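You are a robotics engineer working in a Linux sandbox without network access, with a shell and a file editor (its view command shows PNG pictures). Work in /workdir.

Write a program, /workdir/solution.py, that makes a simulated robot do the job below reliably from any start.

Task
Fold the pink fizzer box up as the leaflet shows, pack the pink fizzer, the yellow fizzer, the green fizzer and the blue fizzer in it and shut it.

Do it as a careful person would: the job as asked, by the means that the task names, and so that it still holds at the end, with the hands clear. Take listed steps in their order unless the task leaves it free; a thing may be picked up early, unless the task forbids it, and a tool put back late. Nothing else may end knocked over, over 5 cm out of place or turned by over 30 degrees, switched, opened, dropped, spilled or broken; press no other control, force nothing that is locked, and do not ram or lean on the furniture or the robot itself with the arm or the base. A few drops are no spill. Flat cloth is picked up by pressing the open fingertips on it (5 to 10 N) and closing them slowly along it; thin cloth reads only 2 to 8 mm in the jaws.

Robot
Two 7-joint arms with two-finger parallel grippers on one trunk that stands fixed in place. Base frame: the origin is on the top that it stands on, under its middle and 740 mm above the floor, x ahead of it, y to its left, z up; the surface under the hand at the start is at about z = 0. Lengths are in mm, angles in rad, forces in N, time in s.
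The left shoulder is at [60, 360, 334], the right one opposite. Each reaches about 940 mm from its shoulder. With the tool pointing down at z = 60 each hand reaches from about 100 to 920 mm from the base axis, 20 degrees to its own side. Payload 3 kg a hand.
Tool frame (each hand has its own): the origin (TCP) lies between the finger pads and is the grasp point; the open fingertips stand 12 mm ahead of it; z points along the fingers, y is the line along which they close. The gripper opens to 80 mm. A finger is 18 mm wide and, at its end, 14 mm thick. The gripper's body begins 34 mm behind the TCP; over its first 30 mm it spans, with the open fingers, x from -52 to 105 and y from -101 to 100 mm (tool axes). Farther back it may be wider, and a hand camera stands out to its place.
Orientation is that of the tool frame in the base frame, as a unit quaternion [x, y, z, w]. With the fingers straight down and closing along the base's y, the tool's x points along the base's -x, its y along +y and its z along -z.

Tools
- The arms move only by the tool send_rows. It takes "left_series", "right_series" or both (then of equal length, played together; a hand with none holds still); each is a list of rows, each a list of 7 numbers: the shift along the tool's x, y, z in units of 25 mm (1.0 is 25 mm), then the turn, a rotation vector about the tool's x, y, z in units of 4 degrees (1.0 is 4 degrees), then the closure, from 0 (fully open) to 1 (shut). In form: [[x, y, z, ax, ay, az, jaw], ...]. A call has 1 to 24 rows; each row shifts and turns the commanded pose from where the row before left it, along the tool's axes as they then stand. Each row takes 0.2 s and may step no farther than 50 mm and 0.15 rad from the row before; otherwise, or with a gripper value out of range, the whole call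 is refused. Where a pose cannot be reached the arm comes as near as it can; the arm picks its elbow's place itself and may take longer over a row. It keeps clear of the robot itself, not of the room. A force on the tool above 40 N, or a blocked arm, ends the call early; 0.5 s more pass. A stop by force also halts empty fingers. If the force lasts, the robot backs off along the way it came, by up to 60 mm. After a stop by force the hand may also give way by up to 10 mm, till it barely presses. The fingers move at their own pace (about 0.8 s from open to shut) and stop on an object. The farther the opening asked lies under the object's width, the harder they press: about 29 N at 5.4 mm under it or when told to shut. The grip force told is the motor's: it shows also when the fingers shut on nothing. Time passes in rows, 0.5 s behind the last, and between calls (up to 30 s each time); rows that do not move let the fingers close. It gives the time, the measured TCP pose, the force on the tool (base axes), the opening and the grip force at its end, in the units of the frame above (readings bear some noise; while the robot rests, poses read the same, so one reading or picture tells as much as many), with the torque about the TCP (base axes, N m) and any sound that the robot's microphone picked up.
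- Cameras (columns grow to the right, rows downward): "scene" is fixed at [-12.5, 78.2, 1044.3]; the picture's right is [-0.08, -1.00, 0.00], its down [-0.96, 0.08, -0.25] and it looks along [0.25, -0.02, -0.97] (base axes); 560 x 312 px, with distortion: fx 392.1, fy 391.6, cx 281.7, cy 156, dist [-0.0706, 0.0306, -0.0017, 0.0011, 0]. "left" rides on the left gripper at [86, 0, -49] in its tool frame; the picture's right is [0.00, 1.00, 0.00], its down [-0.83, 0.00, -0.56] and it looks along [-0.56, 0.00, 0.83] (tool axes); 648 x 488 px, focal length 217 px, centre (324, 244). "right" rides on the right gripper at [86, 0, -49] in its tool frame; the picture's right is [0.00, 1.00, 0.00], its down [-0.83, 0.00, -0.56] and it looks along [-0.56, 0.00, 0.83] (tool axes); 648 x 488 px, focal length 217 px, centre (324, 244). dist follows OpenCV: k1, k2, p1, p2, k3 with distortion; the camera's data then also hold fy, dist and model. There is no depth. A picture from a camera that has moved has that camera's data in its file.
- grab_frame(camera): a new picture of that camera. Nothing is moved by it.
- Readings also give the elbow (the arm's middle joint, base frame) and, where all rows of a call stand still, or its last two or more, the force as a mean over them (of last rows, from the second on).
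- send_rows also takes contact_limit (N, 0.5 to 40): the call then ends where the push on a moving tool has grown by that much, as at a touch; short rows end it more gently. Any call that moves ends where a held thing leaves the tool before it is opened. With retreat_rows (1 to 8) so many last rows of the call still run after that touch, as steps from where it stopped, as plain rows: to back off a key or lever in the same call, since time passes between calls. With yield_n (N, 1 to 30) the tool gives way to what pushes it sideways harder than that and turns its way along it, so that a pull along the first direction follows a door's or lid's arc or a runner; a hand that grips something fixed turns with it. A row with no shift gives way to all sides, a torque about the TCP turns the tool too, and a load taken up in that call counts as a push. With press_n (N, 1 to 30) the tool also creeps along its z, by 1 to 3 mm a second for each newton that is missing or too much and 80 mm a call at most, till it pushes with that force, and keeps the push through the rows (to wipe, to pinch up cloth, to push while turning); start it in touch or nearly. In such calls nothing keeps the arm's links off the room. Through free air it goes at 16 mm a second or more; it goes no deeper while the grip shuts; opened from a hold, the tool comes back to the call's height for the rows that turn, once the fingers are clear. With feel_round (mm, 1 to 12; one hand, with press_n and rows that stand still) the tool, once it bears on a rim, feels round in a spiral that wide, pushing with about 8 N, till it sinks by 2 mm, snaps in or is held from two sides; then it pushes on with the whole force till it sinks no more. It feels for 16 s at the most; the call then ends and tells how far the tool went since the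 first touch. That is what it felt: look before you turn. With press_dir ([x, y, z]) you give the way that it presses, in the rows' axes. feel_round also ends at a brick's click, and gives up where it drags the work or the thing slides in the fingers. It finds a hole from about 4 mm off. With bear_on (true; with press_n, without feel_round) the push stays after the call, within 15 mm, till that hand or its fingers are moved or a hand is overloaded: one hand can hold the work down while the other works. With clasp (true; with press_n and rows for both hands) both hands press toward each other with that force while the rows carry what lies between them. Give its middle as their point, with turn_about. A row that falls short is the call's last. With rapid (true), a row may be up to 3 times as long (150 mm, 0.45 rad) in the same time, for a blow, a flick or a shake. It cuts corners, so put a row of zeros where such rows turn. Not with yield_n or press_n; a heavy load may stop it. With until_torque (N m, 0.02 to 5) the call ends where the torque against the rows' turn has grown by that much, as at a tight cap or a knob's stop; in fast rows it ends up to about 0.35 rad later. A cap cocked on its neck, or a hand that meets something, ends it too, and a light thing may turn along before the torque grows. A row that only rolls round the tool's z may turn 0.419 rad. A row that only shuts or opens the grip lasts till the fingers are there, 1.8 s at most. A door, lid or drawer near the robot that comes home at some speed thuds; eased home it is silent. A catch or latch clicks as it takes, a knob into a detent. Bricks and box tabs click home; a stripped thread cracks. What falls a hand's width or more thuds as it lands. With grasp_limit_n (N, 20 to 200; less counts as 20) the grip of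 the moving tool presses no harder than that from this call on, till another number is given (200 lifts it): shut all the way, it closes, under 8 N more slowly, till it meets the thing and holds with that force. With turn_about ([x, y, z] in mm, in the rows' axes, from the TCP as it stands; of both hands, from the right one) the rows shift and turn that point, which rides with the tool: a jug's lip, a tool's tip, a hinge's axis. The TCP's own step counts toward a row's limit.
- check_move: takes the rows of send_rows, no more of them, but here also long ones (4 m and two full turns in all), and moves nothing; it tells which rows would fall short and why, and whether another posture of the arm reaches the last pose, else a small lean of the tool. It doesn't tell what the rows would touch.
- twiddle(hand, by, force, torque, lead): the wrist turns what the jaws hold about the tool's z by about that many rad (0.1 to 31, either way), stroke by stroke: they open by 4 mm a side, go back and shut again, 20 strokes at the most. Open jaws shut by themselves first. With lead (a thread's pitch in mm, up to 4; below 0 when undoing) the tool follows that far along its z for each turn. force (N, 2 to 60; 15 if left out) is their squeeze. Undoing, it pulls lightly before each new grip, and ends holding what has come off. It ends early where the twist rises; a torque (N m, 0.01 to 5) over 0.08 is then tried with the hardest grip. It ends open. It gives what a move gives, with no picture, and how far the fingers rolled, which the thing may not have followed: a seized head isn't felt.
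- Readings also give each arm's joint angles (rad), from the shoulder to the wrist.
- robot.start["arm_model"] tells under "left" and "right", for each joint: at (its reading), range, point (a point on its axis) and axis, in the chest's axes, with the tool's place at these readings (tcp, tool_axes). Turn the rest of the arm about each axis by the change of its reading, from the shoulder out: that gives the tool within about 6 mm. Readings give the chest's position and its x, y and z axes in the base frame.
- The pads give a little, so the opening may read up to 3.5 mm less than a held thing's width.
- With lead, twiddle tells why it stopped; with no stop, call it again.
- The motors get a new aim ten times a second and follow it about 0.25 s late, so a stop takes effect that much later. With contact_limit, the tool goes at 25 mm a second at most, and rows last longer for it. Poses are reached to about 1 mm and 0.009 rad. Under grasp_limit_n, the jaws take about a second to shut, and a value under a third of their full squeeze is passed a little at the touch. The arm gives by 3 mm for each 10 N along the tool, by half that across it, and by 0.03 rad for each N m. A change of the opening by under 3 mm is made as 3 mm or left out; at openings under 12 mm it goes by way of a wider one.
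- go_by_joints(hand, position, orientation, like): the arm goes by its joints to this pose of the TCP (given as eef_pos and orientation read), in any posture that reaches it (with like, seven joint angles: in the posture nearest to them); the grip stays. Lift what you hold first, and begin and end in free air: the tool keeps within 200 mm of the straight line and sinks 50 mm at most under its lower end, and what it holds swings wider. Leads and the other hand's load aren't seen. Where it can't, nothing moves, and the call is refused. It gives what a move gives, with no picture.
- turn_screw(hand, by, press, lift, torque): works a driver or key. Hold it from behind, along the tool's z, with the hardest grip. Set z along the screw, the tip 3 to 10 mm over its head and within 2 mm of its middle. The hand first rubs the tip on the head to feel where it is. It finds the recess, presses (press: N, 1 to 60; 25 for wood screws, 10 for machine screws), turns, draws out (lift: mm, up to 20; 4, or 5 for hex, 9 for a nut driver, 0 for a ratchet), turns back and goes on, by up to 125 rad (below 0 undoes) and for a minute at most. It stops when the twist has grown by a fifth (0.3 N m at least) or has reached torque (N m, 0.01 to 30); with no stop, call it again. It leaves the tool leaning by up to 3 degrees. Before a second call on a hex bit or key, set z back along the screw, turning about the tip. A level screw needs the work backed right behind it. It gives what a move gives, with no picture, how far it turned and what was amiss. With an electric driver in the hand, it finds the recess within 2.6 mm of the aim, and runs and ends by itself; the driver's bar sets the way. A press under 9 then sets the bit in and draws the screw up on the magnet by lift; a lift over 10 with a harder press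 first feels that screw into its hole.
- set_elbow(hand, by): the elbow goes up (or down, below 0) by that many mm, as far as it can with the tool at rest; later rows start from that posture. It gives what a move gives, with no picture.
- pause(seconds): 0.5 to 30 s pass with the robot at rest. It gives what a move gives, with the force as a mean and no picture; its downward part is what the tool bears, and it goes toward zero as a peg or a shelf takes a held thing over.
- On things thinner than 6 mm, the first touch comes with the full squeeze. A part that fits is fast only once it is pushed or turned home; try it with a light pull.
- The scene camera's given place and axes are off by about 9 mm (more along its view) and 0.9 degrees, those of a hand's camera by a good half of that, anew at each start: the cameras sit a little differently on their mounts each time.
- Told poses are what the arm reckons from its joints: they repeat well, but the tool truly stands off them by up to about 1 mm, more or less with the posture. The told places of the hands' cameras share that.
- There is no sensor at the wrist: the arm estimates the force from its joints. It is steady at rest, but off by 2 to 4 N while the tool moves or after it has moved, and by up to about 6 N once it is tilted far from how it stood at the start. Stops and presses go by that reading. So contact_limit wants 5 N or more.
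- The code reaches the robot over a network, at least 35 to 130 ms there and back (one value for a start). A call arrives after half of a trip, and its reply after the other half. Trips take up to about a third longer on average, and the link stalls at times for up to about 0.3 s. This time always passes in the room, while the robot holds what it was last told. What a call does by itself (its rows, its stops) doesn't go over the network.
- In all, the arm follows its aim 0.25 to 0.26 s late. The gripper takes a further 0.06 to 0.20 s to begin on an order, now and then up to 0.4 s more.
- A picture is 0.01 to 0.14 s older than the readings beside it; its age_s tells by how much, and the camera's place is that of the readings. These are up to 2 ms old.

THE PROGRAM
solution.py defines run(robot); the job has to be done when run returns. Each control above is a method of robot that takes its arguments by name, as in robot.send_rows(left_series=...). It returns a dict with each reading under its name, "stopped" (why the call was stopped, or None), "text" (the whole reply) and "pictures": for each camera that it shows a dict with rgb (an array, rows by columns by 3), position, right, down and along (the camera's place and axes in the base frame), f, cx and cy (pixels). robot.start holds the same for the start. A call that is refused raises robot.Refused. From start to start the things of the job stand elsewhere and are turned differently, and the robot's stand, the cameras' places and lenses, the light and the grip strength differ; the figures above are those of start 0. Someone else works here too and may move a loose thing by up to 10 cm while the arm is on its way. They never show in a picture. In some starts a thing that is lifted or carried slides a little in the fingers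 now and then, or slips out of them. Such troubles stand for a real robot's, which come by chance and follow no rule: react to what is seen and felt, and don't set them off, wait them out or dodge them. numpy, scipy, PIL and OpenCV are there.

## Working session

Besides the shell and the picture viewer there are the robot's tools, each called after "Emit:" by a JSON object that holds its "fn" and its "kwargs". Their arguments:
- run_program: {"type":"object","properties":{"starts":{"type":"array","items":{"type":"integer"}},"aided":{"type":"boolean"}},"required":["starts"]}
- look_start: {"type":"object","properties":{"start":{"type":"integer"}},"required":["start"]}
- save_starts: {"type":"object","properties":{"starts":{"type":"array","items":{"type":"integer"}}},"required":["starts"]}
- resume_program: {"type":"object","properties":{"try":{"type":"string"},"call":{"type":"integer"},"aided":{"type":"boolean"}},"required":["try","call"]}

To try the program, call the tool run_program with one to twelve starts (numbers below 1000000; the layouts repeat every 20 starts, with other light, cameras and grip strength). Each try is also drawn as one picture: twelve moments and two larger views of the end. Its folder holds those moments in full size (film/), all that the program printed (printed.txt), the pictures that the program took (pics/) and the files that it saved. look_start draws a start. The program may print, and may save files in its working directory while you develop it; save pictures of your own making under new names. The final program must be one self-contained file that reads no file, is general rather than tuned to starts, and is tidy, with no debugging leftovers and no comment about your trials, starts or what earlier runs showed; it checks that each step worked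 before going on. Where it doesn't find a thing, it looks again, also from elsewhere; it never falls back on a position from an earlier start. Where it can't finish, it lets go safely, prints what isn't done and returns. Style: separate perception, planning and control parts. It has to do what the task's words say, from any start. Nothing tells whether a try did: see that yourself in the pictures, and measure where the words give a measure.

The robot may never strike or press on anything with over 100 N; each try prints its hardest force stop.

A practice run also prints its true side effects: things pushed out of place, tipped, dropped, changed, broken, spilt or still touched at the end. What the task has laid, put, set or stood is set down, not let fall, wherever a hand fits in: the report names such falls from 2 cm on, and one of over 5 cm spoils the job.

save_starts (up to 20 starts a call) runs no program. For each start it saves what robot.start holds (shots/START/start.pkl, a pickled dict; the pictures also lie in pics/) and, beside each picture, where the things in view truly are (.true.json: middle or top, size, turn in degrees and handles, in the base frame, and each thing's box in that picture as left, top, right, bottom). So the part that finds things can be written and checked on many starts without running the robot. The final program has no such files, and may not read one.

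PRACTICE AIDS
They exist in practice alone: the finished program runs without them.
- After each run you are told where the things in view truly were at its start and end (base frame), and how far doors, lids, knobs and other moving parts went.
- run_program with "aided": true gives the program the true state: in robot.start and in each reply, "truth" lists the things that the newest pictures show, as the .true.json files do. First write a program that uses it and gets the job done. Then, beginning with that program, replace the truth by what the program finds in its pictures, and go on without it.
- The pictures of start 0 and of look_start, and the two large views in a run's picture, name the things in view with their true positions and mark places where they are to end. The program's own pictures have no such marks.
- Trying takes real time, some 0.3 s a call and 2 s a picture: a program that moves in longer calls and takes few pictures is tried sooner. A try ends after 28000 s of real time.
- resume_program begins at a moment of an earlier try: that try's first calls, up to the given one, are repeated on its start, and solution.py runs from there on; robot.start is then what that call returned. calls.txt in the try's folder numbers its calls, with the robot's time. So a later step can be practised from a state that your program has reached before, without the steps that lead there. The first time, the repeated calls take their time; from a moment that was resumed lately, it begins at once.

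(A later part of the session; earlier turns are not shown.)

Emit:
{"fn": "run_program", "kwargs": {"starts": [208,186,190,191,196,197,199,200,201,205,213,202], "aided": false}}

```text
start 208: the program ran to its end; ended at 1262 s after 630 calls; force stops 0; side effects: none; picture: runs/128_start208/film.png
truly, at the start (base frame, mm): pink fizzer box middle [352.0, -74.0, 2.0], turned -167.0 degrees; pink fizzer middle [313.0, 299.0, 13.0], turned -116.0 degrees; pink fizzer box inside top [352.0, -75.0, 3.0], turned -167.0 degrees; yellow fizzer middle [280.0, 231.0, 13.0], turned -116.0 degrees; green fizzer middle [381.0, 266.0, 13.0], turned -116.0 degrees; blue fizzer middle [349.0, 198.0, 13.0], turned -116.0 degrees; pink fizzer box left back ear middle [473.0, -144.0, 2.0], turned to 0.0 degrees (shut 90.0, open 0.0); pink fizzer box left side middle [453.0, -51.0, 2.0], turned to 0.0 degrees (shut 90.0, open 0.0); fizzer box leaflet middle [579.0, 228.0, 133.0], turned -88.0 degrees; pink fizzer box left front ear middle [431.0, 44.0, 2.0], turned to -0.0 degrees (shut 90.0, open 0.0); pink fizzer box left lid wing middle [484.0, -238.0, 2.0], turned to 0.0 degrees (shut 90.0, open 0.0); purple t-shirt middle [626.0, -372.0, 31.0], its own corners (two of the hem, then the upper outer ends) [[594.0, -383.0, 9.0], [620.0, -390.0, 1.0], [684.0, -458.0, 1.0], [599.0, -272.0, 2.0]], the middle of its top edge [670.0, -355.0, 2.0], 21% lying open; fizzer tray middle [331.0, 249.0, 6.0], turned -116.0 degrees; pink fizzer box back wall middle [373.0, -167.0, 2.0], turned to -0.0 degrees (shut 90.0, open 0.0); pink fizzer box lid middle [392.0, -256.0, 2.0], turned to 0.0 degrees (shut 90.0, open 0.0)
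truly, at the end (base frame, mm): pink fizzer box inside top [305.0, -98.0, 3.0], turned -159.0 degrees; pink fizzer box back wall middle [331.0, -166.0, 23.0], turned to 89.9 degrees (shut 90.0, open 0.0); pink fizzer box lid middle [306.0, -102.0, 41.0], turned to 92.8 degrees (shut 90.0, open 0.0); pink fizzer box wall top middle [279.0, -30.0, 45.0], turned to 86.7 degrees (shut 90.0, open 0.0); pink fizzer box left lid wing middle [377.0, -73.0, 25.0], turned to 90.7 degrees (shut 90.0, open 0.0); pink fizzer box left side middle [381.0, -68.0, 23.0], turned to 89.5 degrees (shut 90.0, open 0.0); fizzer tray middle [330.0, 248.0, 6.0], turned -116.0 degrees; pink fizzer box front wall middle [278.0, -27.0, 23.0], turned to 89.3 degrees (shut 90.0, open 0.0); pink fizzer box inner wall middle [281.0, -34.0, 24.0], turned to 92.4 degrees (shut 90.0, open 0.0); fizzer box leaflet middle [579.0, 228.0, 133.0], turned -88.0 degrees; pink fizzer box right side middle [228.0, -126.0, 23.0], turned to 89.4 degrees (shut 90.0, open 0.0); purple t-shirt middle [626.0, -371.0, 30.0], its own corners (two of the hem, then the upper outer ends) [[594.0, -383.0, 9.0], [620.0, -390.0, 1.0], [684.0, -458.0, 1.0], [599.0, -272.0, 2.0]], the middle of its top edge [670.0, -355.0, 2.0], 21% lying open
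truly, parts that move: pink fizzer box left back ear turns from 90 (shut) to 0 (open) degrees: 0 at the start, -10.7 to 146.9 on the way, 89.5 at the end; pink fizzer box left side turns from 90 (shut) to 0 (open) degrees: 0 at the start, 0 to 141.2 on the way, 89.5 at the end; pink fizzer box left front ear turns from 90 (shut) to 0 (open) degrees: -0 at the start, -10.4 to 144.7 on the way, 89.5 at the end; pink fizzer box left lid wing turns from 90 (shut) to 0 (open) degrees: 0 at the start, 0 to 152.7 on the way, 90.7 at the end; pink fizzer box back wall turns from 90 (shut) to 0 (open) degrees: -0 at the start, -1.3 to 90.6 on the way, 89.9 at the end; pink fizzer box lid turns from 90 (shut) to 0 (open) degrees: 0 at the start, -0.2 to 92.8 on the way, 92.8 at the end; pink fizzer box front wall turns from 90 (shut) to 0 (open) degrees: -0 at the start, -0.1 to 90.9 on the way, 89.3 at the end; pink fizzer box inner wall turns from 90 (shut) to 0 (open) degrees: 0 at the start, 0 to 99.2 on the way, 92.4 at the end
While packing the blue fizzer: the blue fizzer is not in the fingers
The box is folded, packed and shut.

start 186: the program ran to its end; ended at 1399 s after 709 calls; force stops 0; side effects: none; picture: runs/128_start186/film.png
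truly, at the start (base frame, mm): pink fizzer box middle [234.0, -74.0, 2.0], turned 157.0 degrees; pink fizzer middle [323.0, 290.0, 13.0], turned 141.0 degrees; pink fizzer box inside top [233.0, -76.0, 3.0], turned 157.0 degrees; yellow fizzer middle [264.0, 338.0, 13.0], turned 141.0 degrees; green fizzer middle [275.0, 231.0, 13.0], turned 141.0 degrees; blue fizzer middle [216.0, 278.0, 13.0], turned 141.0 degrees; fizzer box leaflet middle [547.0, 188.0, 133.0], turned -81.0 degrees; pink fizzer box left front ear middle [366.0, -24.0, 2.0], turned to -0.0 degrees (shut 90.0, open 0.0); pink fizzer box inner wall middle [290.0, 60.0, 2.0], turned to 0.0 degrees (shut 90.0, open 0.0); pink fizzer box wall top middle [280.0, 37.0, 2.0], turned to -0.0 degrees (shut 90.0, open 0.0); pink fizzer box left side middle [329.0, -114.0, 2.0], turned to 0.0 degrees (shut 90.0, open 0.0); pink fizzer box front wall middle [271.0, 14.0, 2.0], turned to -0.0 degrees (shut 90.0, open 0.0); fizzer tray middle [269.0, 284.0, 6.0], turned 141.0 degrees
truly, at the end (base frame, mm): pink fizzer box inside top [296.0, -89.0, 3.0], turned -165.0 degrees; pink fizzer box back wall middle [314.0, -159.0, 23.0], turned to 89.1 degrees (shut 90.0, open 0.0); fizzer box leaflet middle [547.0, 188.0, 133.0], turned -81.0 degrees; pink fizzer box wall top middle [277.0, -19.0, 45.0], turned to 85.4 degrees (shut 90.0, open 0.0); pink fizzer box lid middle [297.0, -93.0, 41.0], turned to 93.5 degrees (shut 90.0, open 0.0); pink fizzer box left lid wing middle [370.0, -71.0, 25.0], turned to 91.4 degrees (shut 90.0, open 0.0); pink fizzer box left side middle [374.0, -67.0, 23.0], turned to 89.5 degrees (shut 90.0, open 0.0); pink fizzer box front wall middle [277.0, -15.0, 23.0], turned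 to 89.3 degrees (shut 90.0, open 0.0); pink fizzer box inner wall middle [278.0, -22.0, 24.0], turned to 93.6 degrees (shut 90.0, open 0.0); pink fizzer box lid flap middle [279.0, -26.0, 21.0], turned to 86.5 degrees (shut 90.0, open 0.0); fizzer tray middle [269.0, 284.0, 6.0], turned 141.0 degrees; pink fizzer box right lid wing middle [221.0, -111.0, 25.0], turned to 87.5 degrees (shut 90.0, open 0.0); pink fizzer box right side middle [216.0, -108.0, 23.0], turned to 89.5 degrees (shut 90.0, open 0.0); purple t-shirt middle [573.0, -417.0, 27.0], its own corners (two of the hem, then the upper outer ends) [[544.0, -433.0, 7.0], [570.0, -440.0, 1.0], [634.0, -508.0, 1.0], [549.0, -322.0, 2.0]], the middle of its top edge [619.0, -405.0, 2.0], 22% lying open
truly, parts that move: pink fizzer box left front ear turns from 90 (shut) to 0 (open) degrees: -0 at the start, -8.6 to 144.5 on the way, 89.5 at the end; pink fizzer box inner wall turns from 90 (shut) to 0 (open) degrees: 0 at the start, 0 to 110.9 on the way, 93.6 at the end; pink fizzer box wall top turns from 90 (shut) to 0 (open) degrees: -0 at the start, -0 to 97.8 on the way, 85.4 at the end; pink fizzer box left side turns from 90 (shut) to 0 (open) degrees: 0 at the start, 0 to 140.3 on the way, 89.5 at the end; pink fizzer box front wall turns from 90 (shut) to 0 (open) degrees: -0 at the start, -0.1 to 91.5 on the way, 89.3 at the end; pink fizzer box left back ear turns from 90 (shut) to 0 (open) degrees: 0 at the start, -9 to 146.5 on the way, 89.5 at the end; pink fizzer box left lid wing turns from 90 (shut) to 0 (open) degrees: 0 at the start, 0 to 153.1 on the way, 91.4 at the end; pink fizzer box back wall turns from 90 (shut) to 0 (open) degrees: -0 at the start, -1.4 to 90.6 on the way, 89.1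 at the end
While packing the pink fizzer: the pink fizzer is no longer where it was
The box is folded, packed and shut.

start 190: the program ran to its end; ended at 1247 s after 598 calls; force stops 0; side effects: none; picture: runs/128_start190/film.png
truly, at the start (base frame, mm): pink fizzer box middle [318.0, -70.0, 2.0], turned -134.0 degrees; pink fizzer middle [304.0, 262.0, 13.0], turned -67.0 degrees; pink fizzer box inside top [319.0, -72.0, 3.0], turned -134.0 degrees; yellow fizzer middle [334.0, 192.0, 13.0], turned -67.0 degrees; green fizzer middle [373.0, 292.0, 13.0], turned -67.0 degrees; blue fizzer middle [403.0, 222.0, 13.0], turned -67.0 degrees; pink fizzer box left lid wing middle [518.0, -136.0, 2.0], turned to 0.0 degrees (shut 90.0, open 0.0); pink fizzer box left back ear middle [458.0, -63.0, 2.0], turned to 0.0 degrees (shut 90.0, open 0.0); fizzer box leaflet middle [604.0, 176.0, 133.0], turned -90.0 degrees; pink fizzer box lid middle [451.0, -201.0, 2.0], turned to 0.0 degrees (shut 90.0, open 0.0); pink fizzer box left side middle [390.0, 3.0, 2.0], turned to 0.0 degrees (shut 90.0, open 0.0); pink fizzer box lid flap middle [513.0, -261.0, 2.0], turned to 0.0 degrees (shut 90.0, open 0.0); pink fizzer box back wall middle [387.0, -137.0, 2.0], turned to -0.0 degrees (shut 90.0, open 0.0); fizzer tray middle [354.0, 242.0, 6.0], turned -67.0 degrees; pink fizzer box right lid wing middle [388.0, -269.0, 2.0], turned to 0.0 degrees (shut 90.0, open 0.0); pink fizzer box left front ear middle [320.0, 72.0, 2.0], turned to -0.0 degrees (shut 90.0, open 0.0)
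truly, at the end (base frame, mm): pink fizzer box inside top [345.0, -89.0, 3.0], turned -171.0 degrees; pink fizzer box back wall middle [358.0, -162.0, 23.0], turned to 87.1 degrees (shut 90.0, open 0.0); pink fizzer box lid middle [346.0, -95.0, 44.0], turned to 93.4 degrees (shut 90.0, open 0.0); pink fizzer box wall top middle [333.0, -18.0, 45.0], turned to 86.9 degrees (shut 90.0, open 0.0); pink fizzer box front wall middle [333.0, -14.0, 23.0], turned to 89.3 degrees (shut 90.0, open 0.0); pink fizzer box left side middle [426.0, -74.0, 23.0], turned to 89.7 degrees (shut 90.0, open 0.0); pink fizzer box inner wall middle [334.0, -21.0, 24.0], turned to 92.1 degrees (shut 90.0, open 0.0); pink fizzer box lid flap middle [335.0, -26.0, 26.0], turned to 86.0 degrees (shut 90.0, open 0.0); fizzer tray middle [353.0, 241.0, 6.0], turned -66.0 degrees; pink fizzer box right side middle [265.0, -101.0, 23.0], turned to 89.4 degrees (shut 90.0, open 0.0); fizzer box leaflet middle [604.0, 176.0, 133.0], turned -90.0 degrees; purple t-shirt middle [625.0, -421.0, 30.0], its own corners (two of the hem, then the upper outer ends) [[594.0, -433.0, 8.0], [620.0, -440.0, 1.0], [684.0, -508.0, 1.0], [599.0, -322.0, 2.0]], the middle of its top edge [670.0, -405.0, 2.0], 22% lying open
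truly, parts that move: pink fizzer box left lid wing turns from 90 (shut) to 0 (open) degrees: 0 at the start, 0 to 151.6 on the way, 90 at the end; pink fizzer box left back ear turns from 90 (shut) to 0 (open) degrees: 0 at the start, -10.3 to 154.9 on the way, 89.4 at the end; pink fizzer box lid turns from 90 (shut) to 0 (open) degrees: 0 at the start, -0.1 to 93.4 on the way, 93.4 at the end; pink fizzer box left side turns from 90 (shut) to 0 (open) degrees: 0 at the start, 0 to 141 on the way, 89.7 at the end; pink fizzer box lid flap turns from 90 (shut) to 0 (open) degrees: 0 at the start, 0 to 119.9 on the way, 86 at the end; pink fizzer box back wall turns from 90 (shut) to 0 (open) degrees: -0 at the start, -1.1 to 90.6 on the way, 87.1 at the end; pink fizzer box right lid wing turns from 90 (shut) to 0 (open) degrees: 0 at the start, 0 to 149.3 on the way, 88.5 at the end; pink fizzer box left front ear turns from 90 (shut) to 0 (open) degrees: -0 at the start, -10 to 145.6 on the way, 89.5 at the end
The box is folded, packed and shut.

start 191: the program ran to its end; ended at 1244 s after 607 calls; force stops 0; side effects: none; picture: runs/128_start191/film.png
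truly, at the start (base frame, mm): pink fizzer box middle [262.0, 1.0, 2.0], turned -154.0 degrees; pink fizzer middle [386.0, 295.0, 13.0], turned 49.0 degrees; pink fizzer box inside top [262.0, 0.0, 3.0], turned -154.0 degrees; yellow fizzer middle [437.0, 352.0, 13.0], turned 49.0 degrees; green fizzer middle [329.0, 345.0, 13.0], turned 49.0 degrees; blue fizzer middle [380.0, 402.0, 13.0], turned 49.0 degrees; fizzer box leaflet middle [623.0, 221.0, 133.0], turned -90.0 degrees; pink fizzer box left side middle [355.0, 46.0, 2.0], turned to 0.0 degrees (shut 90.0, open 0.0); pink fizzer box left back ear middle [395.0, -40.0, 2.0], turned to 0.0 degrees (shut 90.0, open 0.0); fizzer tray middle [383.0, 348.0, 6.0], turned 49.0 degrees; pink fizzer box left front ear middle [312.0, 134.0, 2.0], turned to -0.0 degrees (shut 90.0, open 0.0); pink fizzer box left lid wing middle [427.0, -129.0, 2.0], turned to 0.0 degrees (shut 90.0, open 0.0); pink fizzer box back wall middle [303.0, -85.0, 2.0], turned to -0.0 degrees (shut 90.0, open 0.0); pink fizzer box front wall middle [220.0, 88.0, 2.0], turned to -0.0 degrees (shut 90.0, open 0.0); pink fizzer box lid middle [342.0, -167.0, 2.0], turned to 0.0 degrees (shut 90.0, open 0.0); pink fizzer box wall top middle [209.0, 110.0, 2.0], turned to -0.0 degrees (shut 90.0, open 0.0)
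truly, at the end (base frame, mm): pink fizzer box inside top [333.0, -85.0, 3.0], turned -172.0 degrees; pink fizzer box back wall middle [343.0, -158.0, 23.0], turned to 87.0 degrees (shut 90.0, open 0.0); pink fizzer box wall top middle [322.0, -13.0, 45.0], turned to 84.6 degrees (shut 90.0, open 0.0); pink fizzer box lid middle [333.0, -90.0, 45.0], turned to 92.3 degrees (shut 90.0, open 0.0); pink fizzer box front wall middle [322.0, -10.0, 23.0], turned to 89.3 degrees (shut 90.0, open 0.0); pink fizzer box lid flap middle [324.0, -21.0, 29.0], turned to 87.0 degrees (shut 90.0, open 0.0); pink fizzer box inner wall middle [323.0, -17.0, 24.0], turned to 94.4 degrees (shut 90.0, open 0.0); pink fizzer box left side middle [413.0, -72.0, 23.0], turned to 89.7 degrees (shut 90.0, open 0.0); pink fizzer box right lid wing middle [256.0, -98.0, 29.0], turned to 87.6 degrees (shut 90.0, open 0.0); pink fizzer box right side middle [251.0, -95.0, 23.0], turned to 89.4 degrees (shut 90.0, open 0.0); fizzer box leaflet middle [623.0, 221.0, 133.0], turned -90.0 degrees; fizzer tray middle [385.0, 349.0, 6.0], turned 48.0 degrees; purple t-shirt middle [625.0, -370.0, 30.0], its own corners (two of the hem, then the upper outer ends) [[594.0, -383.0, 8.0], [620.0, -390.0, 1.0], [684.0, -458.0, 1.0], [599.0, -272.0, 2.0]], the middle of its top edge [670.0, -355.0, 2.0], 22% lying open
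truly, parts that move: pink fizzer box left side turns from 90 (shut) to 0 (open) degrees: 0 at the start, 0 to 139.8 on the way, 89.7 at the end; pink fizzer box left back ear turns from 90 (shut) to 0 (open) degrees: 0 at the start, -7.8 to 153.7 on the way, 89.3 at the end; pink fizzer box left front ear turns from 90 (shut) to 0 (open) degrees: -0 at the start, -7.4 to 144.2 on the way, 89.5 at the end; pink fizzer box left lid wing turns from 90 (shut) to 0 (open) degrees: 0 at the start, 0 to 154.8 on the way, 92.1 at the end; pink fizzer box back wall turns from 90 (shut) to 0 (open) degrees: -0 at the start, -1.2 to 90.6 on the way, 87 at the end; pink fizzer box front wall turns from 90 (shut) to 0 (open) degrees: -0 at the start, -0 to 90.9 on the way, 89.3 at the end; pink fizzer box lid turns from 90 (shut) to 0 (open) degrees: 0 at the start, -0.1 to 92.3 on the way, 92.3 at the end; pink fizzer box wall top turns from 90 (shut) to 0 (open) degrees: -0 at the start, -0 to 98.3 on the way, 84.6 at the end
The box is folded, packed and shut.

start 196: the program ran to its end; ended at 1277 s after 633 calls; force stops 0; side effects: none; picture: runs/128_start196/film.png
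truly, at the start (base frame, mm): pink fizzer box middle [298.0, -110.0, 2.0], turned 172.0 degrees; pink fizzer middle [250.0, 282.0, 13.0], turned -117.0 degrees; pink fizzer box inside top [298.0, -112.0, 3.0], turned 172.0 degrees; yellow fizzer middle [216.0, 214.0, 13.0], turned -117.0 degrees; green fizzer middle [318.0, 248.0, 13.0], turned -117.0 degrees; blue fizzer middle [284.0, 180.0, 13.0], turned -117.0 degrees; fizzer box leaflet middle [604.0, 203.0, 133.0], turned -90.0 degrees; pink fizzer box left front ear middle [414.0, -27.0, 2.0], turned to -0.0 degrees (shut 90.0, open 0.0); pink fizzer box left side middle [401.0, -124.0, 2.0], turned to 0.0 degrees (shut 90.0, open 0.0); pink fizzer box left back ear middle [387.0, -218.0, 2.0], turned to 0.0 degrees (shut 90.0, open 0.0); pink fizzer box wall top middle [315.0, 10.0, 2.0], turned to -0.0 degrees (shut 90.0, open 0.0); pink fizzer box inner wall middle [319.0, 34.0, 2.0], turned to 0.0 degrees (shut 90.0, open 0.0); pink fizzer box front wall middle [312.0, -15.0, 2.0], turned to -0.0 degrees (shut 90.0, open 0.0); fizzer tray middle [267.0, 231.0, 6.0], turned -117.0 degrees
truly, at the end (base frame, mm): pink fizzer box inside top [322.0, -74.0, 3.0], turned -162.0 degrees; pink fizzer box back wall middle [345.0, -144.0, 23.0], turned to 87.0 degrees (shut 90.0, open 0.0); pink fizzer box wall top middle [299.0, -5.0, 45.0], turned to 85.8 degrees (shut 90.0, open 0.0); pink fizzer box lid middle [324.0, -79.0, 45.0], turned to 92.7 degrees (shut 90.0, open 0.0); pink fizzer box front wall middle [298.0, -2.0, 23.0], turned to 89.3 degrees (shut 90.0, open 0.0); pink fizzer box lid flap middle [302.0, -13.0, 28.0], turned to 86.7 degrees (shut 90.0, open 0.0); pink fizzer box inner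 wall middle [301.0, -8.0, 24.0], turned to 93.2 degrees (shut 90.0, open 0.0); pink fizzer box left lid wing middle [396.0, -53.0, 29.0], turned to 91.2 degrees (shut 90.0, open 0.0); fizzer tray middle [267.0, 231.0, 6.0], turned -117.0 degrees; pink fizzer box left side middle [399.0, -47.0, 23.0], turned to 89.6 degrees (shut 90.0, open 0.0); pink fizzer box right lid wing middle [249.0, -100.0, 29.0], turned to 88.2 degrees (shut 90.0, open 0.0); pink fizzer box right side middle [244.0, -98.0, 23.0], turned to 89.5 degrees (shut 90.0, open 0.0); fizzer box leaflet middle [604.0, 203.0, 133.0], turned -90.0 degrees; purple t-shirt middle [625.0, -422.0, 30.0], its own corners (two of the hem, then the upper outer ends) [[594.0, -433.0, 8.0], [620.0, -440.0, 1.0], [684.0, -508.0, 1.0], [599.0, -322.0, 2.0]], the middle of its top edge [670.0, -405.0, 2.0], 21% lying open
truly, parts that move: pink fizzer box left front ear turns from 90 (shut) to 0 (open) degrees: -0 at the start, -9.8 to 143.9 on the way, 89.5 at the end; pink fizzer box left side turns from 90 (shut) to 0 (open) degrees: 0 at the start, 0 to 140.9 on the way, 89.6 at the end; pink fizzer box left back ear turns from 90 (shut) to 0 (open) degrees: 0 at the start, -10.1 to 145.8 on the way, 89.3 at the end; pink fizzer box wall top turns from 90 (shut) to 0 (open) degrees: -0 at the start, -0 to 98.2 on the way, 85.8 at the end; pink fizzer box inner wall turns from 90 (shut) to 0 (open) degrees: 0 at the start, 0 to 108.9 on the way, 93.2 at the end; pink fizzer box front wall turns from 90 (shut) to 0 (open) degrees: -0 at the start, -0.1 to 90.9 on the way, 89.3 at the end; pink fizzer box left lid wing turns from 90 (shut) to 0 (open) degrees: 0 at the start, 0 to 153.4 on the way, 91.2 at the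 end; pink fizzer box back wall turns from 90 (shut) to 0 (open) degrees: -0 at the start, -1.6 to 90.6 on the way, 87 at the end
While shoving the blank to where the arms have room: left hand out of reach, approached as far as the arm can: row 8 (row 8: the arm would meet the robot's body; short by 3.0 mm and 0.0 rad)
The box is folded, packed and shut.

start 197: the program ran to its end; ended at 1397 s after 676 calls; force stops 0; side effects: none; picture: runs/128_start197/film.png
truly, at the start (base frame, mm): pink fizzer box middle [325.0, -126.0, 2.0], turned 110.0 degrees; pink fizzer middle [398.0, 326.0, 13.0], turned -180.0 degrees; yellow fizzer middle [322.0, 326.0, 13.0], turned -180.0 degrees; green fizzer middle [398.0, 250.0, 13.0], turned -180.0 degrees; blue fizzer middle [322.0, 250.0, 13.0], turned -180.0 degrees; fizzer box leaflet middle [575.0, 168.0, 133.0], turned -92.0 degrees; pink fizzer box inner wall middle [462.0, -77.0, 2.0], turned to 0.0 degrees (shut 90.0, open 0.0); pink fizzer box wall top middle [439.0, -85.0, 2.0], turned to -0.0 degrees (shut 90.0, open 0.0); pink fizzer box front wall middle [415.0, -94.0, 2.0], turned to -0.0 degrees (shut 90.0, open 0.0); pink fizzer box left front ear middle [453.0, -190.0, 2.0], turned to -0.0 degrees (shut 90.0, open 0.0); pink fizzer box right front ear middle [382.0, 4.0, 2.0], turned to -0.0 degrees (shut 90.0, open 0.0); fizzer tray middle [360.0, 288.0, 6.0], turned -180.0 degrees; pink fizzer box left side middle [361.0, -223.0, 2.0], turned to 0.0 degrees (shut 90.0, open 0.0); pink fizzer box right side middle [290.0, -30.0, 2.0], turned to 0.0 degrees (shut 90.0, open 0.0); purple t-shirt middle [576.0, -422.0, 31.0], its own corners (two of the hem, then the upper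 outer ends) [[544.0, -433.0, 9.0], [570.0, -440.0, 1.0], [634.0, -508.0, 1.0], [549.0, -322.0, 2.0]], the middle of its top edge [620.0, -405.0, 2.0], 21% lying open
truly, at the end (base frame, mm): pink fizzer box inside top [327.0, -82.0, 3.0], turned -165.0 degrees; pink fizzer box back wall middle [345.0, -152.0, 23.0], turned to 89.9 degrees (shut 90.0, open 0.0); pink fizzer box wall top middle [309.0, -12.0, 45.0], turned to 88.5 degrees (shut 90.0, open 0.0); pink fizzer box lid middle [328.0, -86.0, 41.0], turned to 92.8 degrees (shut 90.0, open 0.0); pink fizzer box front wall middle [308.0, -9.0, 23.0], turned to 89.3 degrees (shut 90.0, open 0.0); pink fizzer box inner wall middle [310.0, -16.0, 24.0], turned to 90.6 degrees (shut 90.0, open 0.0); pink fizzer box left lid wing middle [402.0, -64.0, 25.0], turned to 89.5 degrees (shut 90.0, open 0.0); fizzer box leaflet middle [575.0, 168.0, 133.0], turned -92.0 degrees; pink fizzer box left side middle [406.0, -60.0, 23.0], turned to 89.4 degrees (shut 90.0, open 0.0); fizzer tray middle [360.0, 288.0, 6.0], turned -180.0 degrees; pink fizzer box right side middle [248.0, -101.0, 23.0], turned to 89.9 degrees (shut 90.0, open 0.0); purple t-shirt middle [575.0, -421.0, 29.0], its own corners (two of the hem, then the upper outer ends) [[544.0, -433.0, 8.0], [570.0, -440.0, 1.0], [634.0, -508.0, 1.0], [549.0, -322.0, 2.0]], the middle of its top edge [620.0, -405.0, 2.0], 22% lying open
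truly, parts that move: pink fizzer box inner wall turns from 90 (shut) to 0 (open) degrees: 0 at the start, 0 to 110.4 on the way, 90.6 at the end; pink fizzer box wall top turns from 90 (shut) to 0 (open) degrees: -0 at the start, -0.1 to 97.7 on the way, 88.5 at the end; pink fizzer box front wall turns from 90 (shut) to 0 (open) degrees: -0 at the start, -0 to 91.3 on the way, 89.3 at the end; pink fizzer box left front ear turns from 90 (shut) to 0 (open) degrees: -0 at the start, -1.5 to 143 on the way, 89.5 at the end; pink fizzer box right front ear turns from 90 (shut) to 0 (open) degrees: -0 at the start, -12.7 to 145.4 on the way, 89.5 at the end; pink fizzer box left side turns from 90 (shut) to 0 (open) degrees: 0 at the start, -0.1 to 135.5 on the way, 89.4 at the end; pink fizzer box right side turns from 90 (shut) to 0 (open) degrees: 0 at the start, 0 to 142.3 on the way, 89.9 at the end; pink fizzer box left lid wing turns from 90 (shut) to 0 (open) degrees: 0 at the start, 0 to 151 on the way, 89.5 at the end
The box is folded, packed and shut.

start 199: the program ran to its end; ended at 1273 s after 612 calls; force stops 0; side effects: none; picture: runs/128_start199/film.png
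truly, at the start (base frame, mm): pink fizzer box middle [261.0, 39.0, 2.0], turned 178.0 degrees; pink fizzer middle [354.0, 387.0, 13.0], turned -151.0 degrees; pink fizzer box inside top [261.0, 37.0, 3.0], turned 178.0 degrees; yellow fizzer middle [287.0, 350.0, 13.0], turned -151.0 degrees; green fizzer middle [391.0, 320.0, 13.0], turned -151.0 degrees; blue fizzer middle [324.0, 283.0, 13.0], turned -151.0 degrees; pink fizzer box left side middle [364.0, 35.0, 2.0], turned to 0.0 degrees (shut 90.0, open 0.0); fizzer box leaflet middle [572.0, 251.0, 133.0], turned -89.0 degrees; pink fizzer box left front ear middle [367.0, 133.0, 2.0], turned to -0.0 degrees (shut 90.0, open 0.0); pink fizzer box left back ear middle [360.0, -60.0, 2.0], turned to 0.0 degrees (shut 90.0, open 0.0); fizzer tray middle [339.0, 335.0, 6.0], turned -151.0 degrees; pink fizzer box left lid wing middle [347.0, -153.0, 2.0], turned to 0.0 degrees (shut 90.0, open 0.0); pink fizzer box front wall middle [264.0, 135.0, 2.0], turned to -0.0 degrees (shut 90.0, open 0.0); pink fizzer box back wall middle [257.0, -57.0, 2.0], turned to -0.0 degrees (shut 90.0, open 0.0); pink fizzer box wall top middle [265.0, 160.0, 2.0], turned to -0.0 degrees (shut 90.0, open 0.0); pink fizzer box inner wall middle [266.0, 184.0, 2.0], turned to 0.0 degrees (shut 90.0, open 0.0)
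truly, at the end (base frame, mm): pink fizzer box middle [304.0, -80.0, 2.0], turned -172.0 degrees; pink fizzer box inside top [304.0, -81.0, 3.0], turned -172.0 degrees; pink fizzer box back wall middle [315.0, -153.0, 23.0], turned to 89.9 degrees (shut 90.0, open 0.0); pink fizzer box wall top middle [294.0, -9.0, 45.0], turned to 89.2 degrees (shut 90.0, open 0.0); pink fizzer box lid middle [305.0, -85.0, 41.0], turned to 92.7 degrees (shut 90.0, open 0.0); pink fizzer box front wall middle [293.0, -6.0, 23.0], turned to 89.3 degrees (shut 90.0, open 0.0); pink fizzer box left lid wing middle [380.0, -72.0, 25.0], turned to 91.8 degrees (shut 90.0, open 0.0); pink fizzer box inner wall middle [294.0, -13.0, 23.0], turned to 89.9 degrees (shut 90.0, open 0.0); pink fizzer box left side middle [385.0, -68.0, 23.0], turned to 89.6 degrees (shut 90.0, open 0.0); fizzer box leaflet middle [572.0, 251.0, 133.0], turned -89.0 degrees; pink fizzer box right side middle [223.0, -92.0, 23.0], turned to 89.4 degrees (shut 90.0, open 0.0); purple t-shirt middle [574.0, -369.0, 29.0], its own corners (two of the hem, then the upper outer ends) [[544.0, -383.0, 7.0], [570.0, -389.0, 1.0], [634.0, -458.0, 1.0], [549.0, -272.0, 2.0]], the middle of its top edge [620.0, -355.0, 2.0], 22% lying open; fizzer tray middle [339.0, 336.0, 6.0], turned -151.0 degrees
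truly, parts that move: pink fizzer box left side turns from 90 (shut) to 0 (open) degrees: 0 at the start, 0 to 140.6 on the way, 89.6 at the end; pink fizzer box left front ear turns from 90 (shut) to 0 (open) degrees: -0 at the start, -9.2 to 146.1 on the way, 89.5 at the end; pink fizzer box left back ear turns from 90 (shut) to 0 (open) degrees: 0 at the start, -9.5 to 151.4 on the way, 89.6 at the end; pink fizzer box left lid wing turns from 90 (shut) to 0 (open) degrees: 0 at the start, 0 to 154.4 on the way, 91.8 at the end; pink fizzer box front wall turns from 90 (shut) to 0 (open) degrees: -0 at the start, -0 to 90.8 on the way, 89.3 at the end; pink fizzer box back wall turns from 90 (shut) to 0 (open) degrees: -0 at the start, -1.3 to 90.6 on the way, 89.9 at the end; pink fizzer box wall top turns from 90 (shut) to 0 (open) degrees: -0 at the start, -0.1 to 98.2 on the way, 89.2 at the end; pink fizzer box inner wall turns from 90 (shut) to 0 (open) degrees: 0 at the start, 0 to 108.9 on the way, 89.9 at the end
The box is folded, packed and shut.

start 200: the program ran to its end; ended at 35 s after 26 calls; force stops 0; side effects: none; picture: runs/128_start200/film.png
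truly, at the start (base frame, mm): pink fizzer box middle [265.0, -109.0, 2.0], turned 48.0 degrees; pink fizzer middle [311.0, 288.0, 13.0], turned 170.0 degrees; pink fizzer box inside top [264.0, -108.0, 3.0], turned 48.0 degrees; yellow fizzer middle [236.0, 302.0, 13.0], turned 170.0 degrees; green fizzer middle [298.0, 214.0, 13.0], turned 170.0 degrees; blue fizzer middle [223.0, 227.0, 13.0], turned 170.0 degrees; fizzer box leaflet middle [563.0, 171.0, 133.0], turned -86.0 degrees; pink fizzer box right front ear middle [407.0, -98.0, 2.0], turned to -0.0 degrees (shut 90.0, open 0.0); fizzer tray middle [267.0, 258.0, 6.0], turned 170.0 degrees; pink fizzer box right side middle [334.0, -32.0, 2.0], turned to 0.0 degrees (shut 90.0, open 0.0); pink fizzer box right back ear middle [263.0, 31.0, 2.0], turned to 0.0 degrees (shut 90.0, open 0.0)
truly, at the end (base frame, mm): pink fizzer box middle [265.0, -109.0, 2.0], turned 48.0 degrees; pink fizzer middle [311.0, 288.0, 13.0], turned 170.0 degrees; pink fizzer box inside top [264.0, -108.0, 3.0], turned 48.0 degrees; yellow fizzer middle [236.0, 302.0, 13.0], turned 170.0 degrees; green fizzer middle [298.0, 214.0, 13.0], turned 170.0 degrees; blue fizzer middle [223.0, 227.0, 13.0], turned 170.0 degrees
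truly, parts that move: pink fizzer box right front ear turns from 90 (shut) to 0 (open) degrees: -0 at the start, -0 to -0 on the way, -0 at the end; pink fizzer box right side turns from 90 (shut) to 0 (open) degrees: 0 at the start, 0 to 0 on the way, 0 at the end; pink fizzer box right back ear turns from 90 (shut) to 0 (open) degrees: 0 at the start, 0 to 0 on the way, 0 at the end; pink fizzer box inner wall turns from 90 (shut) to 0 (open) degrees: 0 at the start, 0 to 0 on the way, 0 at the end; pink fizzer box wall top turns from 90 (shut) to 0 (open) degrees: -0 at the start, -0 to -0 on the way, -0 at the end; pink fizzer box front wall turns from 90 (shut) to 0 (open) degrees: -0 at the start, -0 to -0 on the way, -0 at the end; pink fizzer box left front ear turns from 90 (shut) to 0 (open) degrees: -0 at the start, -0 to -0 on the way, -0 at the end; pink fizzer box left side turns from 90 (shut) to 0 (open) degrees: 0 at the start, 0 to 0 on the way, 0 at the end
Stopped, because the flat box, the leaflet and the four fizzers were not all found. Not done: the sides are not folded up; the ears are not turned in; the front wall is not latched; the lid's wings and flap are not folded; the fizzers are not all packed; the lid is not shut.

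start 201: the program ran to its end; ended at 1335 s after 642 calls; force stops 0; side effects: none; picture: runs/128_start201/film.png
truly, at the start (base frame, mm): pink fizzer box middle [313.0, -117.0, 2.0], turned 25.0 degrees; pink fizzer middle [204.0, 296.0, 13.0], turned -60.0 degrees; pink fizzer box inside top [313.0, -116.0, 3.0], turned 25.0 degrees; yellow fizzer middle [242.0, 231.0, 13.0], turned -60.0 degrees; green fizzer middle [269.0, 335.0, 13.0], turned -60.0 degrees; blue fizzer middle [308.0, 269.0, 13.0], turned -60.0 degrees; fizzer box leaflet middle [572.0, 153.0, 133.0], turned -87.0 degrees; pink fizzer box right side middle [407.0, -73.0, 2.0], turned to 0.0 degrees (shut 90.0, open 0.0); pink fizzer box right back ear middle [366.0, 13.0, 2.0], turned to 0.0 degrees (shut 90.0, open 0.0); pink fizzer box right front ear middle [448.0, -161.0, 2.0], turned to -0.0 degrees (shut 90.0, open 0.0); pink fizzer box right lid wing middle [316.0, 94.0, 2.0], turned to 0.0 degrees (shut 90.0, open 0.0); pink fizzer box back wall middle [272.0, -31.0, 2.0], turned to -0.0 degrees (shut 90.0, open 0.0); fizzer tray middle [256.0, 283.0, 6.0], turned -60.0 degrees; pink fizzer box front wall middle [355.0, -204.0, 2.0], turned to -0.0 degrees (shut 90.0, open 0.0); pink fizzer box lid middle [233.0, 51.0, 2.0], turned to 0.0 degrees (shut 90.0, open 0.0); pink fizzer box wall top middle [365.0, -226.0, 2.0], turned to -0.0 degrees (shut 90.0, open 0.0)
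truly, at the end (base frame, mm): pink fizzer box inside top [310.0, -91.0, 3.0], turned -160.0 degrees; pink fizzer box back wall middle [336.0, -160.0, 23.0], turned to 87.0 degrees (shut 90.0, open 0.0); pink fizzer box lid middle [312.0, -96.0, 45.0], turned to 92.4 degrees (shut 90.0, open 0.0); pink fizzer box wall top middle [285.0, -23.0, 45.0], turned to 87.4 degrees (shut 90.0, open 0.0); pink fizzer box left lid wing middle [384.0, -67.0, 29.0], turned to 87.4 degrees (shut 90.0, open 0.0); fizzer box leaflet middle [572.0, 153.0, 133.0], turned -87.0 degrees; pink fizzer box left side middle [386.0, -61.0, 23.0], turned to 89.4 degrees (shut 90.0, open 0.0); pink fizzer box front wall middle [284.0, -20.0, 23.0], turned to 89.3 degrees (shut 90.0, open 0.0); pink fizzer box lid flap middle [288.0, -30.0, 29.0], turned to 86.9 degrees (shut 90.0, open 0.0); pink fizzer box inner wall middle [286.0, -26.0, 24.0], turned to 91.6 degrees (shut 90.0, open 0.0); pink fizzer box right lid wing middle [238.0, -120.0, 29.0], turned to 87.8 degrees (shut 90.0, open 0.0); pink fizzer box right side middle [233.0, -118.0, 23.0], turned to 89.8 degrees (shut 90.0, open 0.0); fizzer tray middle [256.0, 283.0, 6.0], turned -60.0 degrees; purple t-shirt middle [573.0, -419.0, 27.0], its own corners (two of the hem, then the upper outer ends) [[545.0, -433.0, 7.0], [570.0, -440.0, 1.0], [634.0, -508.0, 1.0], [549.0, -322.0, 2.0]], the middle of its top edge [619.0, -405.0, 2.0], 22% lying open
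truly, parts that move: pink fizzer box right side turns from 90 (shut) to 0 (open) degrees: 0 at the start, -0.1 to 135.1 on the way, 89.8 at the end; pink fizzer box right back ear turns from 90 (shut) to 0 (open) degrees: 0 at the start, -1.1 to 149.1 on the way, 89.3 at the end; pink fizzer box right front ear turns from 90 (shut) to 0 (open) degrees: -0 at the start, -1 to 144.7 on the way, 89.5 at the end; pink fizzer box right lid wing turns from 90 (shut) to 0 (open) degrees: 0 at the start, 0 to 148.1 on the way, 87.8 at the end; pink fizzer box back wall turns from 90 (shut) to 0 (open) degrees: -0 at the start, -1.2 to 90.6 on the way, 87 at the end; pink fizzer box front wall turns from 90 (shut) to 0 (open) degrees: -0 at the start, -0.1 to 90.8 on the way, 89.3 at the end; pink fizzer box lid turns from 90 (shut) to 0 (open) degrees: 0 at the start, -0.1 to 92.4 on the way, 92.4 at the end; pink fizzer box wall top turns from 90 (shut) to 0 (open) degrees: -0 at the start, -0.1 to 98.4 on the way, 87.4 at the end
While packing the blue fizzer: the blue fizzer is not in the fingers
The box is folded, packed and shut.

start 205: the program ran to its end; ended at 1414 s after 695 calls; force stops 0; side effects: none; picture: runs/128_start205/film.png
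truly, at the start (base frame, mm): pink fizzer box middle [275.0, -85.0, 2.0], turned -117.0 degrees; pink fizzer middle [184.0, 283.0, 13.0], turned -51.0 degrees; pink fizzer box inside top [277.0, -86.0, 3.0], turned -117.0 degrees; yellow fizzer middle [233.0, 225.0, 13.0], turned -51.0 degrees; green fizzer middle [243.0, 332.0, 13.0], turned -51.0 degrees; blue fizzer middle [291.0, 273.0, 13.0], turned -51.0 degrees; fizzer box leaflet middle [570.0, 179.0, 133.0], turned -92.0 degrees; pink fizzer box left lid wing middle [486.0, -87.0, 2.0], turned to 0.0 degrees (shut 90.0, open 0.0); pink fizzer box left back ear middle [407.0, -36.0, 2.0], turned to 0.0 degrees (shut 90.0, open 0.0); pink fizzer box left side middle [322.0, 7.0, 2.0], turned to 0.0 degrees (shut 90.0, open 0.0); pink fizzer box lid middle [441.0, -169.0, 2.0], turned to 0.0 degrees (shut 90.0, open 0.0); pink fizzer box back wall middle [361.0, -128.0, 2.0], turned to -0.0 degrees (shut 90.0, open 0.0); pink fizzer box lid flap middle [518.0, -208.0, 2.0], turned to 0.0 degrees (shut 90.0, open 0.0); fizzer tray middle [238.0, 278.0, 6.0], turned -51.0 degrees; pink fizzer box left front ear middle [235.0, 51.0, 2.0], turned to -0.0 degrees (shut 90.0, open 0.0); pink fizzer box right lid wing middle [401.0, -253.0, 2.0], turned to 0.0 degrees (shut 90.0, open 0.0)
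truly, at the end (base frame, mm): pink fizzer box inside top [320.0, -87.0, 3.0], turned -161.0 degrees; pink fizzer box back wall middle [343.0, -157.0, 23.0], turned to 86.9 degrees (shut 90.0, open 0.0); pink fizzer box lid middle [322.0, -92.0, 45.0], turned to 92.3 degrees (shut 90.0, open 0.0); pink fizzer box wall top middle [297.0, -18.0, 45.0], turned to 87.3 degrees (shut 90.0, open 0.0); pink fizzer box left lid wing middle [394.0, -65.0, 29.0], turned to 89.8 degrees (shut 90.0, open 0.0); pink fizzer box lid flap middle [299.0, -26.0, 29.0], turned to 87.0 degrees (shut 90.0, open 0.0); pink fizzer box front wall middle [295.0, -15.0, 23.0], turned to 89.3 degrees (shut 90.0, open 0.0); fizzer box leaflet middle [570.0, 179.0, 133.0], turned -92.0 degrees; pink fizzer box inner wall middle [298.0, -22.0, 24.0], turned to 91.8 degrees (shut 90.0, open 0.0); pink fizzer box left side middle [397.0, -59.0, 23.0], turned to 89.4 degrees (shut 90.0, open 0.0); pink fizzer box right lid wing middle [247.0, -114.0, 29.0], turned to 87.4 degrees (shut 90.0, open 0.0); pink fizzer box right side middle [242.0, -112.0, 23.0], turned to 89.5 degrees (shut 90.0, open 0.0); fizzer tray middle [238.0, 278.0, 6.0], turned -51.0 degrees; purple t-shirt middle [574.0, -417.0, 29.0], its own corners (two of the hem, then the upper outer ends) [[544.0, -433.0, 7.0], [570.0, -439.0, 1.0], [634.0, -508.0, 1.0], [549.0, -322.0, 2.0]], the middle of its top edge [620.0, -405.0, 2.0], 22% lying open
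truly, parts that move: pink fizzer box left lid wing turns from 90 (shut) to 0 (open) degrees: 0 at the start, 0 to 151.3 on the way, 89.8 at the end; pink fizzer box left back ear turns from 90 (shut) to 0 (open) degrees: 0 at the start, -8.7 to 152.6 on the way, 89.3 at the end; pink fizzer box left side turns from 90 (shut) to 0 (open) degrees: 0 at the start, -0.1 to 140.2 on the way, 89.4 at the end; pink fizzer box lid turns from 90 (shut) to 0 (open) degrees: 0 at the start, -0.1 to 92.3 on the way, 92.3 at the end; pink fizzer box back wall turns from 90 (shut) to 0 (open) degrees: -0 at the start, -1.3 to 90.6 on the way, 86.9 at the end; pink fizzer box lid flap turns from 90 (shut) to 0 (open) degrees: 0 at the start, 0 to 122.3 on the way, 87 at the end; pink fizzer box left front ear turns from 90 (shut) to 0 (open) degrees: -0 at the start, -8.4 to 144.2 on the way, 89.5 at the end; pink fizzer box right lid wing turns from 90 (shut) to 0 (open) degrees: 0 at the start, 0 to 142.8 on the way, 87.4 at the end
While shoving the blank to where the arms have room: left hand out of reach, approached as far as the arm can: row 3 (row 3: the arm would meet the robot's body; short by 9.0 mm and 0.0 rad)
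While packing the yellow fizzer: the fingers did not get down beside the yellow fizzer
The box is folded, packed and shut.

start 213: the program ran to its end; ended at 1321 s after 650 calls; force stops 0; side effects: none; picture: runs/128_start213/film.png
truly, at the start (base frame, mm): pink fizzer box middle [327.0, -59.0, 2.0], turned 171.0 degrees; pink fizzer middle [332.0, 333.0, 13.0], turned 94.0 degrees; pink fizzer box inside top [327.0, -61.0, 3.0], turned 171.0 degrees; yellow fizzer middle [327.0, 409.0, 13.0], turned 94.0 degrees; green fizzer middle [256.0, 328.0, 13.0], turned 94.0 degrees; blue fizzer middle [251.0, 404.0, 13.0], turned 94.0 degrees; fizzer box leaflet middle [599.0, 249.0, 133.0], turned -88.0 degrees; pink fizzer box left front ear middle [443.0, 22.0, 2.0], turned to -0.0 degrees (shut 90.0, open 0.0); fizzer tray middle [292.0, 368.0, 6.0], turned 94.0 degrees; pink fizzer box inner wall middle [349.0, 84.0, 2.0], turned to 0.0 degrees (shut 90.0, open 0.0); pink fizzer box left side middle [429.0, -75.0, 2.0], turned to 0.0 degrees (shut 90.0, open 0.0); pink fizzer box wall top middle [345.0, 60.0, 2.0], turned to -0.0 degrees (shut 90.0, open 0.0); pink fizzer box front wall middle [341.0, 35.0, 2.0], turned to -0.0 degrees (shut 90.0, open 0.0); pink fizzer box left back ear middle [414.0, -169.0, 2.0], turned to 0.0 degrees (shut 90.0, open 0.0); pink fizzer box right front ear middle [240.0, 53.0, 2.0], turned to -0.0 degrees (shut 90.0, open 0.0); pink fizzer box back wall middle [312.0, -154.0, 2.0], turned to -0.0 degrees (shut 90.0, open 0.0)
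truly, at the end (base frame, mm): pink fizzer box inside top [339.0, -81.0, 3.0], turned -169.0 degrees; pink fizzer box back wall middle [353.0, -154.0, 23.0], turned to 87.3 degrees (shut 90.0, open 0.0); pink fizzer box wall top middle [326.0, -10.0, 45.0], turned to 87.6 degrees (shut 90.0, open 0.0); pink fizzer box lid middle [340.0, -87.0, 43.0], turned to 93.7 degrees (shut 90.0, open 0.0); pink fizzer box front wall middle [325.0, -7.0, 23.0], turned to 89.3 degrees (shut 90.0, open 0.0); pink fizzer box inner wall middle [327.0, -14.0, 24.0], turned to 91.4 degrees (shut 90.0, open 0.0); pink fizzer box lid flap middle [327.0, -18.0, 25.0], turned to 85.8 degrees (shut 90.0, open 0.0); pink fizzer box left side middle [419.0, -65.0, 23.0], turned to 89.7 degrees (shut 90.0, open 0.0); pink fizzer box right lid wing middle [263.0, -98.0, 27.0], turned to 88.0 degrees (shut 90.0, open 0.0); pink fizzer box right side middle [259.0, -95.0, 23.0], turned to 89.5 degrees (shut 90.0, open 0.0); fizzer box leaflet middle [599.0, 249.0, 133.0], turned -88.0 degrees; purple t-shirt middle [623.0, -367.0, 27.0], its own corners (two of the hem, then the upper outer ends) [[595.0, -383.0, 6.0], [620.0, -389.0, 1.0], [684.0, -458.0, 1.0], [599.0, -272.0, 2.0]], the middle of its top edge [669.0, -355.0, 2.0], 22% lying open; fizzer tray middle [292.0, 368.0, 6.0], turned 94.0 degrees
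truly, parts that move: pink fizzer box left front ear turns from 90 (shut) to 0 (open) degrees: -0 at the start, -9.2 to 142.4 on the way, 89.5 at the end; pink fizzer box inner wall turns from 90 (shut) to 0 (open) degrees: 0 at the start, 0 to 109.6 on the way, 91.4 at the end; pink fizzer box left side turns from 90 (shut) to 0 (open) degrees: 0 at the start, 0 to 140.6 on the way, 89.7 at the end; pink fizzer box wall top turns from 90 (shut) to 0 (open) degrees: -0 at the start, -0 to 98.1 on the way, 87.6 at the end; pink fizzer box front wall turns from 90 (shut) to 0 (open) degrees: -0 at the start, -0 to 90.8 on the way, 89.3 at the end; pink fizzer box left back ear turns from 90 (shut) to 0 (open) degrees: 0 at the start, -9.5 to 156.7 on the way, 90.6 at the end; pink fizzer box right front ear turns from 90 (shut) to 0 (open) degrees: -0 at the start, -0.2 to 144.4 on the way, 89.6 at the end; pink fizzer box back wall turns from 90 (shut) to 0 (open) degrees: -0 at the start, -1.3 to 90.7 on the way, 87.3 at the end
The box is folded, packed and shut.

start 202: the program ran to its end; ended at 1228 s after 623 calls; force stops 0; side effects: none; picture: runs/128_start202/film.png
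truly, at the start (base frame, mm): pink fizzer box middle [314.0, -41.0, 2.0], turned -126.0 degrees; pink fizzer middle [286.0, 306.0, 13.0], turned 44.0 degrees; pink fizzer box inside top [315.0, -42.0, 3.0], turned -126.0 degrees; yellow fizzer middle [340.0, 359.0, 13.0], turned 44.0 degrees; green fizzer middle [233.0, 361.0, 13.0], turned 44.0 degrees; blue fizzer middle [288.0, 414.0, 13.0], turned 44.0 degrees; pink fizzer box left back ear middle [451.0, -14.0, 2.0], turned to 0.0 degrees (shut 90.0, open 0.0); fizzer box leaflet middle [592.0, 205.0, 133.0], turned -92.0 degrees; pink fizzer box left lid wing middle [521.0, -77.0, 2.0], turned to 0.0 degrees (shut 90.0, open 0.0); pink fizzer box left side middle [375.0, 42.0, 2.0], turned to 0.0 degrees (shut 90.0, open 0.0); pink fizzer box back wall middle [391.0, -97.0, 2.0], turned to -0.0 degrees (shut 90.0, open 0.0); pink fizzer box lid middle [464.0, -151.0, 2.0], turned to 0.0 degrees (shut 90.0, open 0.0); pink fizzer box left front ear middle [296.0, 100.0, 2.0], turned to -0.0 degrees (shut 90.0, open 0.0); fizzer tray middle [287.0, 360.0, 6.0], turned 44.0 degrees; pink fizzer box lid flap middle [534.0, -202.0, 2.0], turned to 0.0 degrees (shut 90.0, open 0.0); pink fizzer box front wall middle [236.0, 16.0, 2.0], turned to -0.0 degrees (shut 90.0, open 0.0)
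truly, at the end (base frame, mm): pink fizzer box inside top [313.0, -86.0, 3.0], turned -161.0 degrees; pink fizzer box back wall middle [336.0, -155.0, 23.0], turned to 87.2 degrees (shut 90.0, open 0.0); pink fizzer box lid middle [315.0, -91.0, 43.0], turned to 94.0 degrees (shut 90.0, open 0.0); pink fizzer box wall top middle [290.0, -17.0, 45.0], turned to 86.8 degrees (shut 90.0, open 0.0); pink fizzer box left lid wing middle [387.0, -64.0, 27.0], turned to 90.9 degrees (shut 90.0, open 0.0); pink fizzer box front wall middle [289.0, -14.0, 23.0], turned to 89.3 degrees (shut 90.0, open 0.0); pink fizzer box inner wall middle [291.0, -21.0, 24.0], turned to 92.2 degrees (shut 90.0, open 0.0); pink fizzer box left side middle [390.0, -58.0, 23.0], turned to 89.7 degrees (shut 90.0, open 0.0); pink fizzer box lid flap middle [292.0, -25.0, 25.0], turned to 85.5 degrees (shut 90.0, open 0.0); pink fizzer box right lid wing middle [240.0, -113.0, 27.0], turned to 87.5 degrees (shut 90.0, open 0.0); fizzer box leaflet middle [592.0, 205.0, 133.0], turned -92.0 degrees; pink fizzer box right side middle [235.0, -110.0, 23.0], turned to 89.5 degrees (shut 90.0, open 0.0); fizzer tray middle [279.0, 356.0, 6.0], turned 44.0 degrees; purple t-shirt middle [625.0, -371.0, 30.0], its own corners (two of the hem, then the upper outer ends) [[594.0, -383.0, 8.0], [620.0, -390.0, 1.0], [684.0, -458.0, 1.0], [599.0, -272.0, 2.0]], the middle of its top edge [670.0, -355.0, 2.0], 21% lying open
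truly, parts that move: pink fizzer box left back ear turns from 90 (shut) to 0 (open) degrees: 0 at the start, -9.8 to 147 on the way, 89.3 at the end; pink fizzer box left lid wing turns from 90 (shut) to 0 (open) degrees: 0 at the start, 0 to 153.1 on the way, 90.9 at the end; pink fizzer box left side turns from 90 (shut) to 0 (open) degrees: 0 at the start, 0 to 140.7 on the way, 89.7 at the end; pink fizzer box back wall turns from 90 (shut) to 0 (open) degrees: -0 at the start, -1.5 to 90.6 on the way, 87.2 at the end; pink fizzer box lid turns from 90 (shut) to 0 (open) degrees: 0 at the start, -0.2 to 94 on the way, 94 at the end; pink fizzer box left front ear turns from 90 (shut) to 0 (open) degrees: -0 at the start, -9.5 to 145.8 on the way, 89.5 at the end; pink fizzer box lid flap turns from 90 (shut) to 0 (open) degrees: 0 at the start, 0 to 119.9 on the way, 85.5 at the end; pink fizzer box front wall turns from 90 (shut) to 0 (open) degrees: -0 at the start, -0.1 to 91.3 on the way, 89.3 at the end
The box is folded, packed and shut.
```

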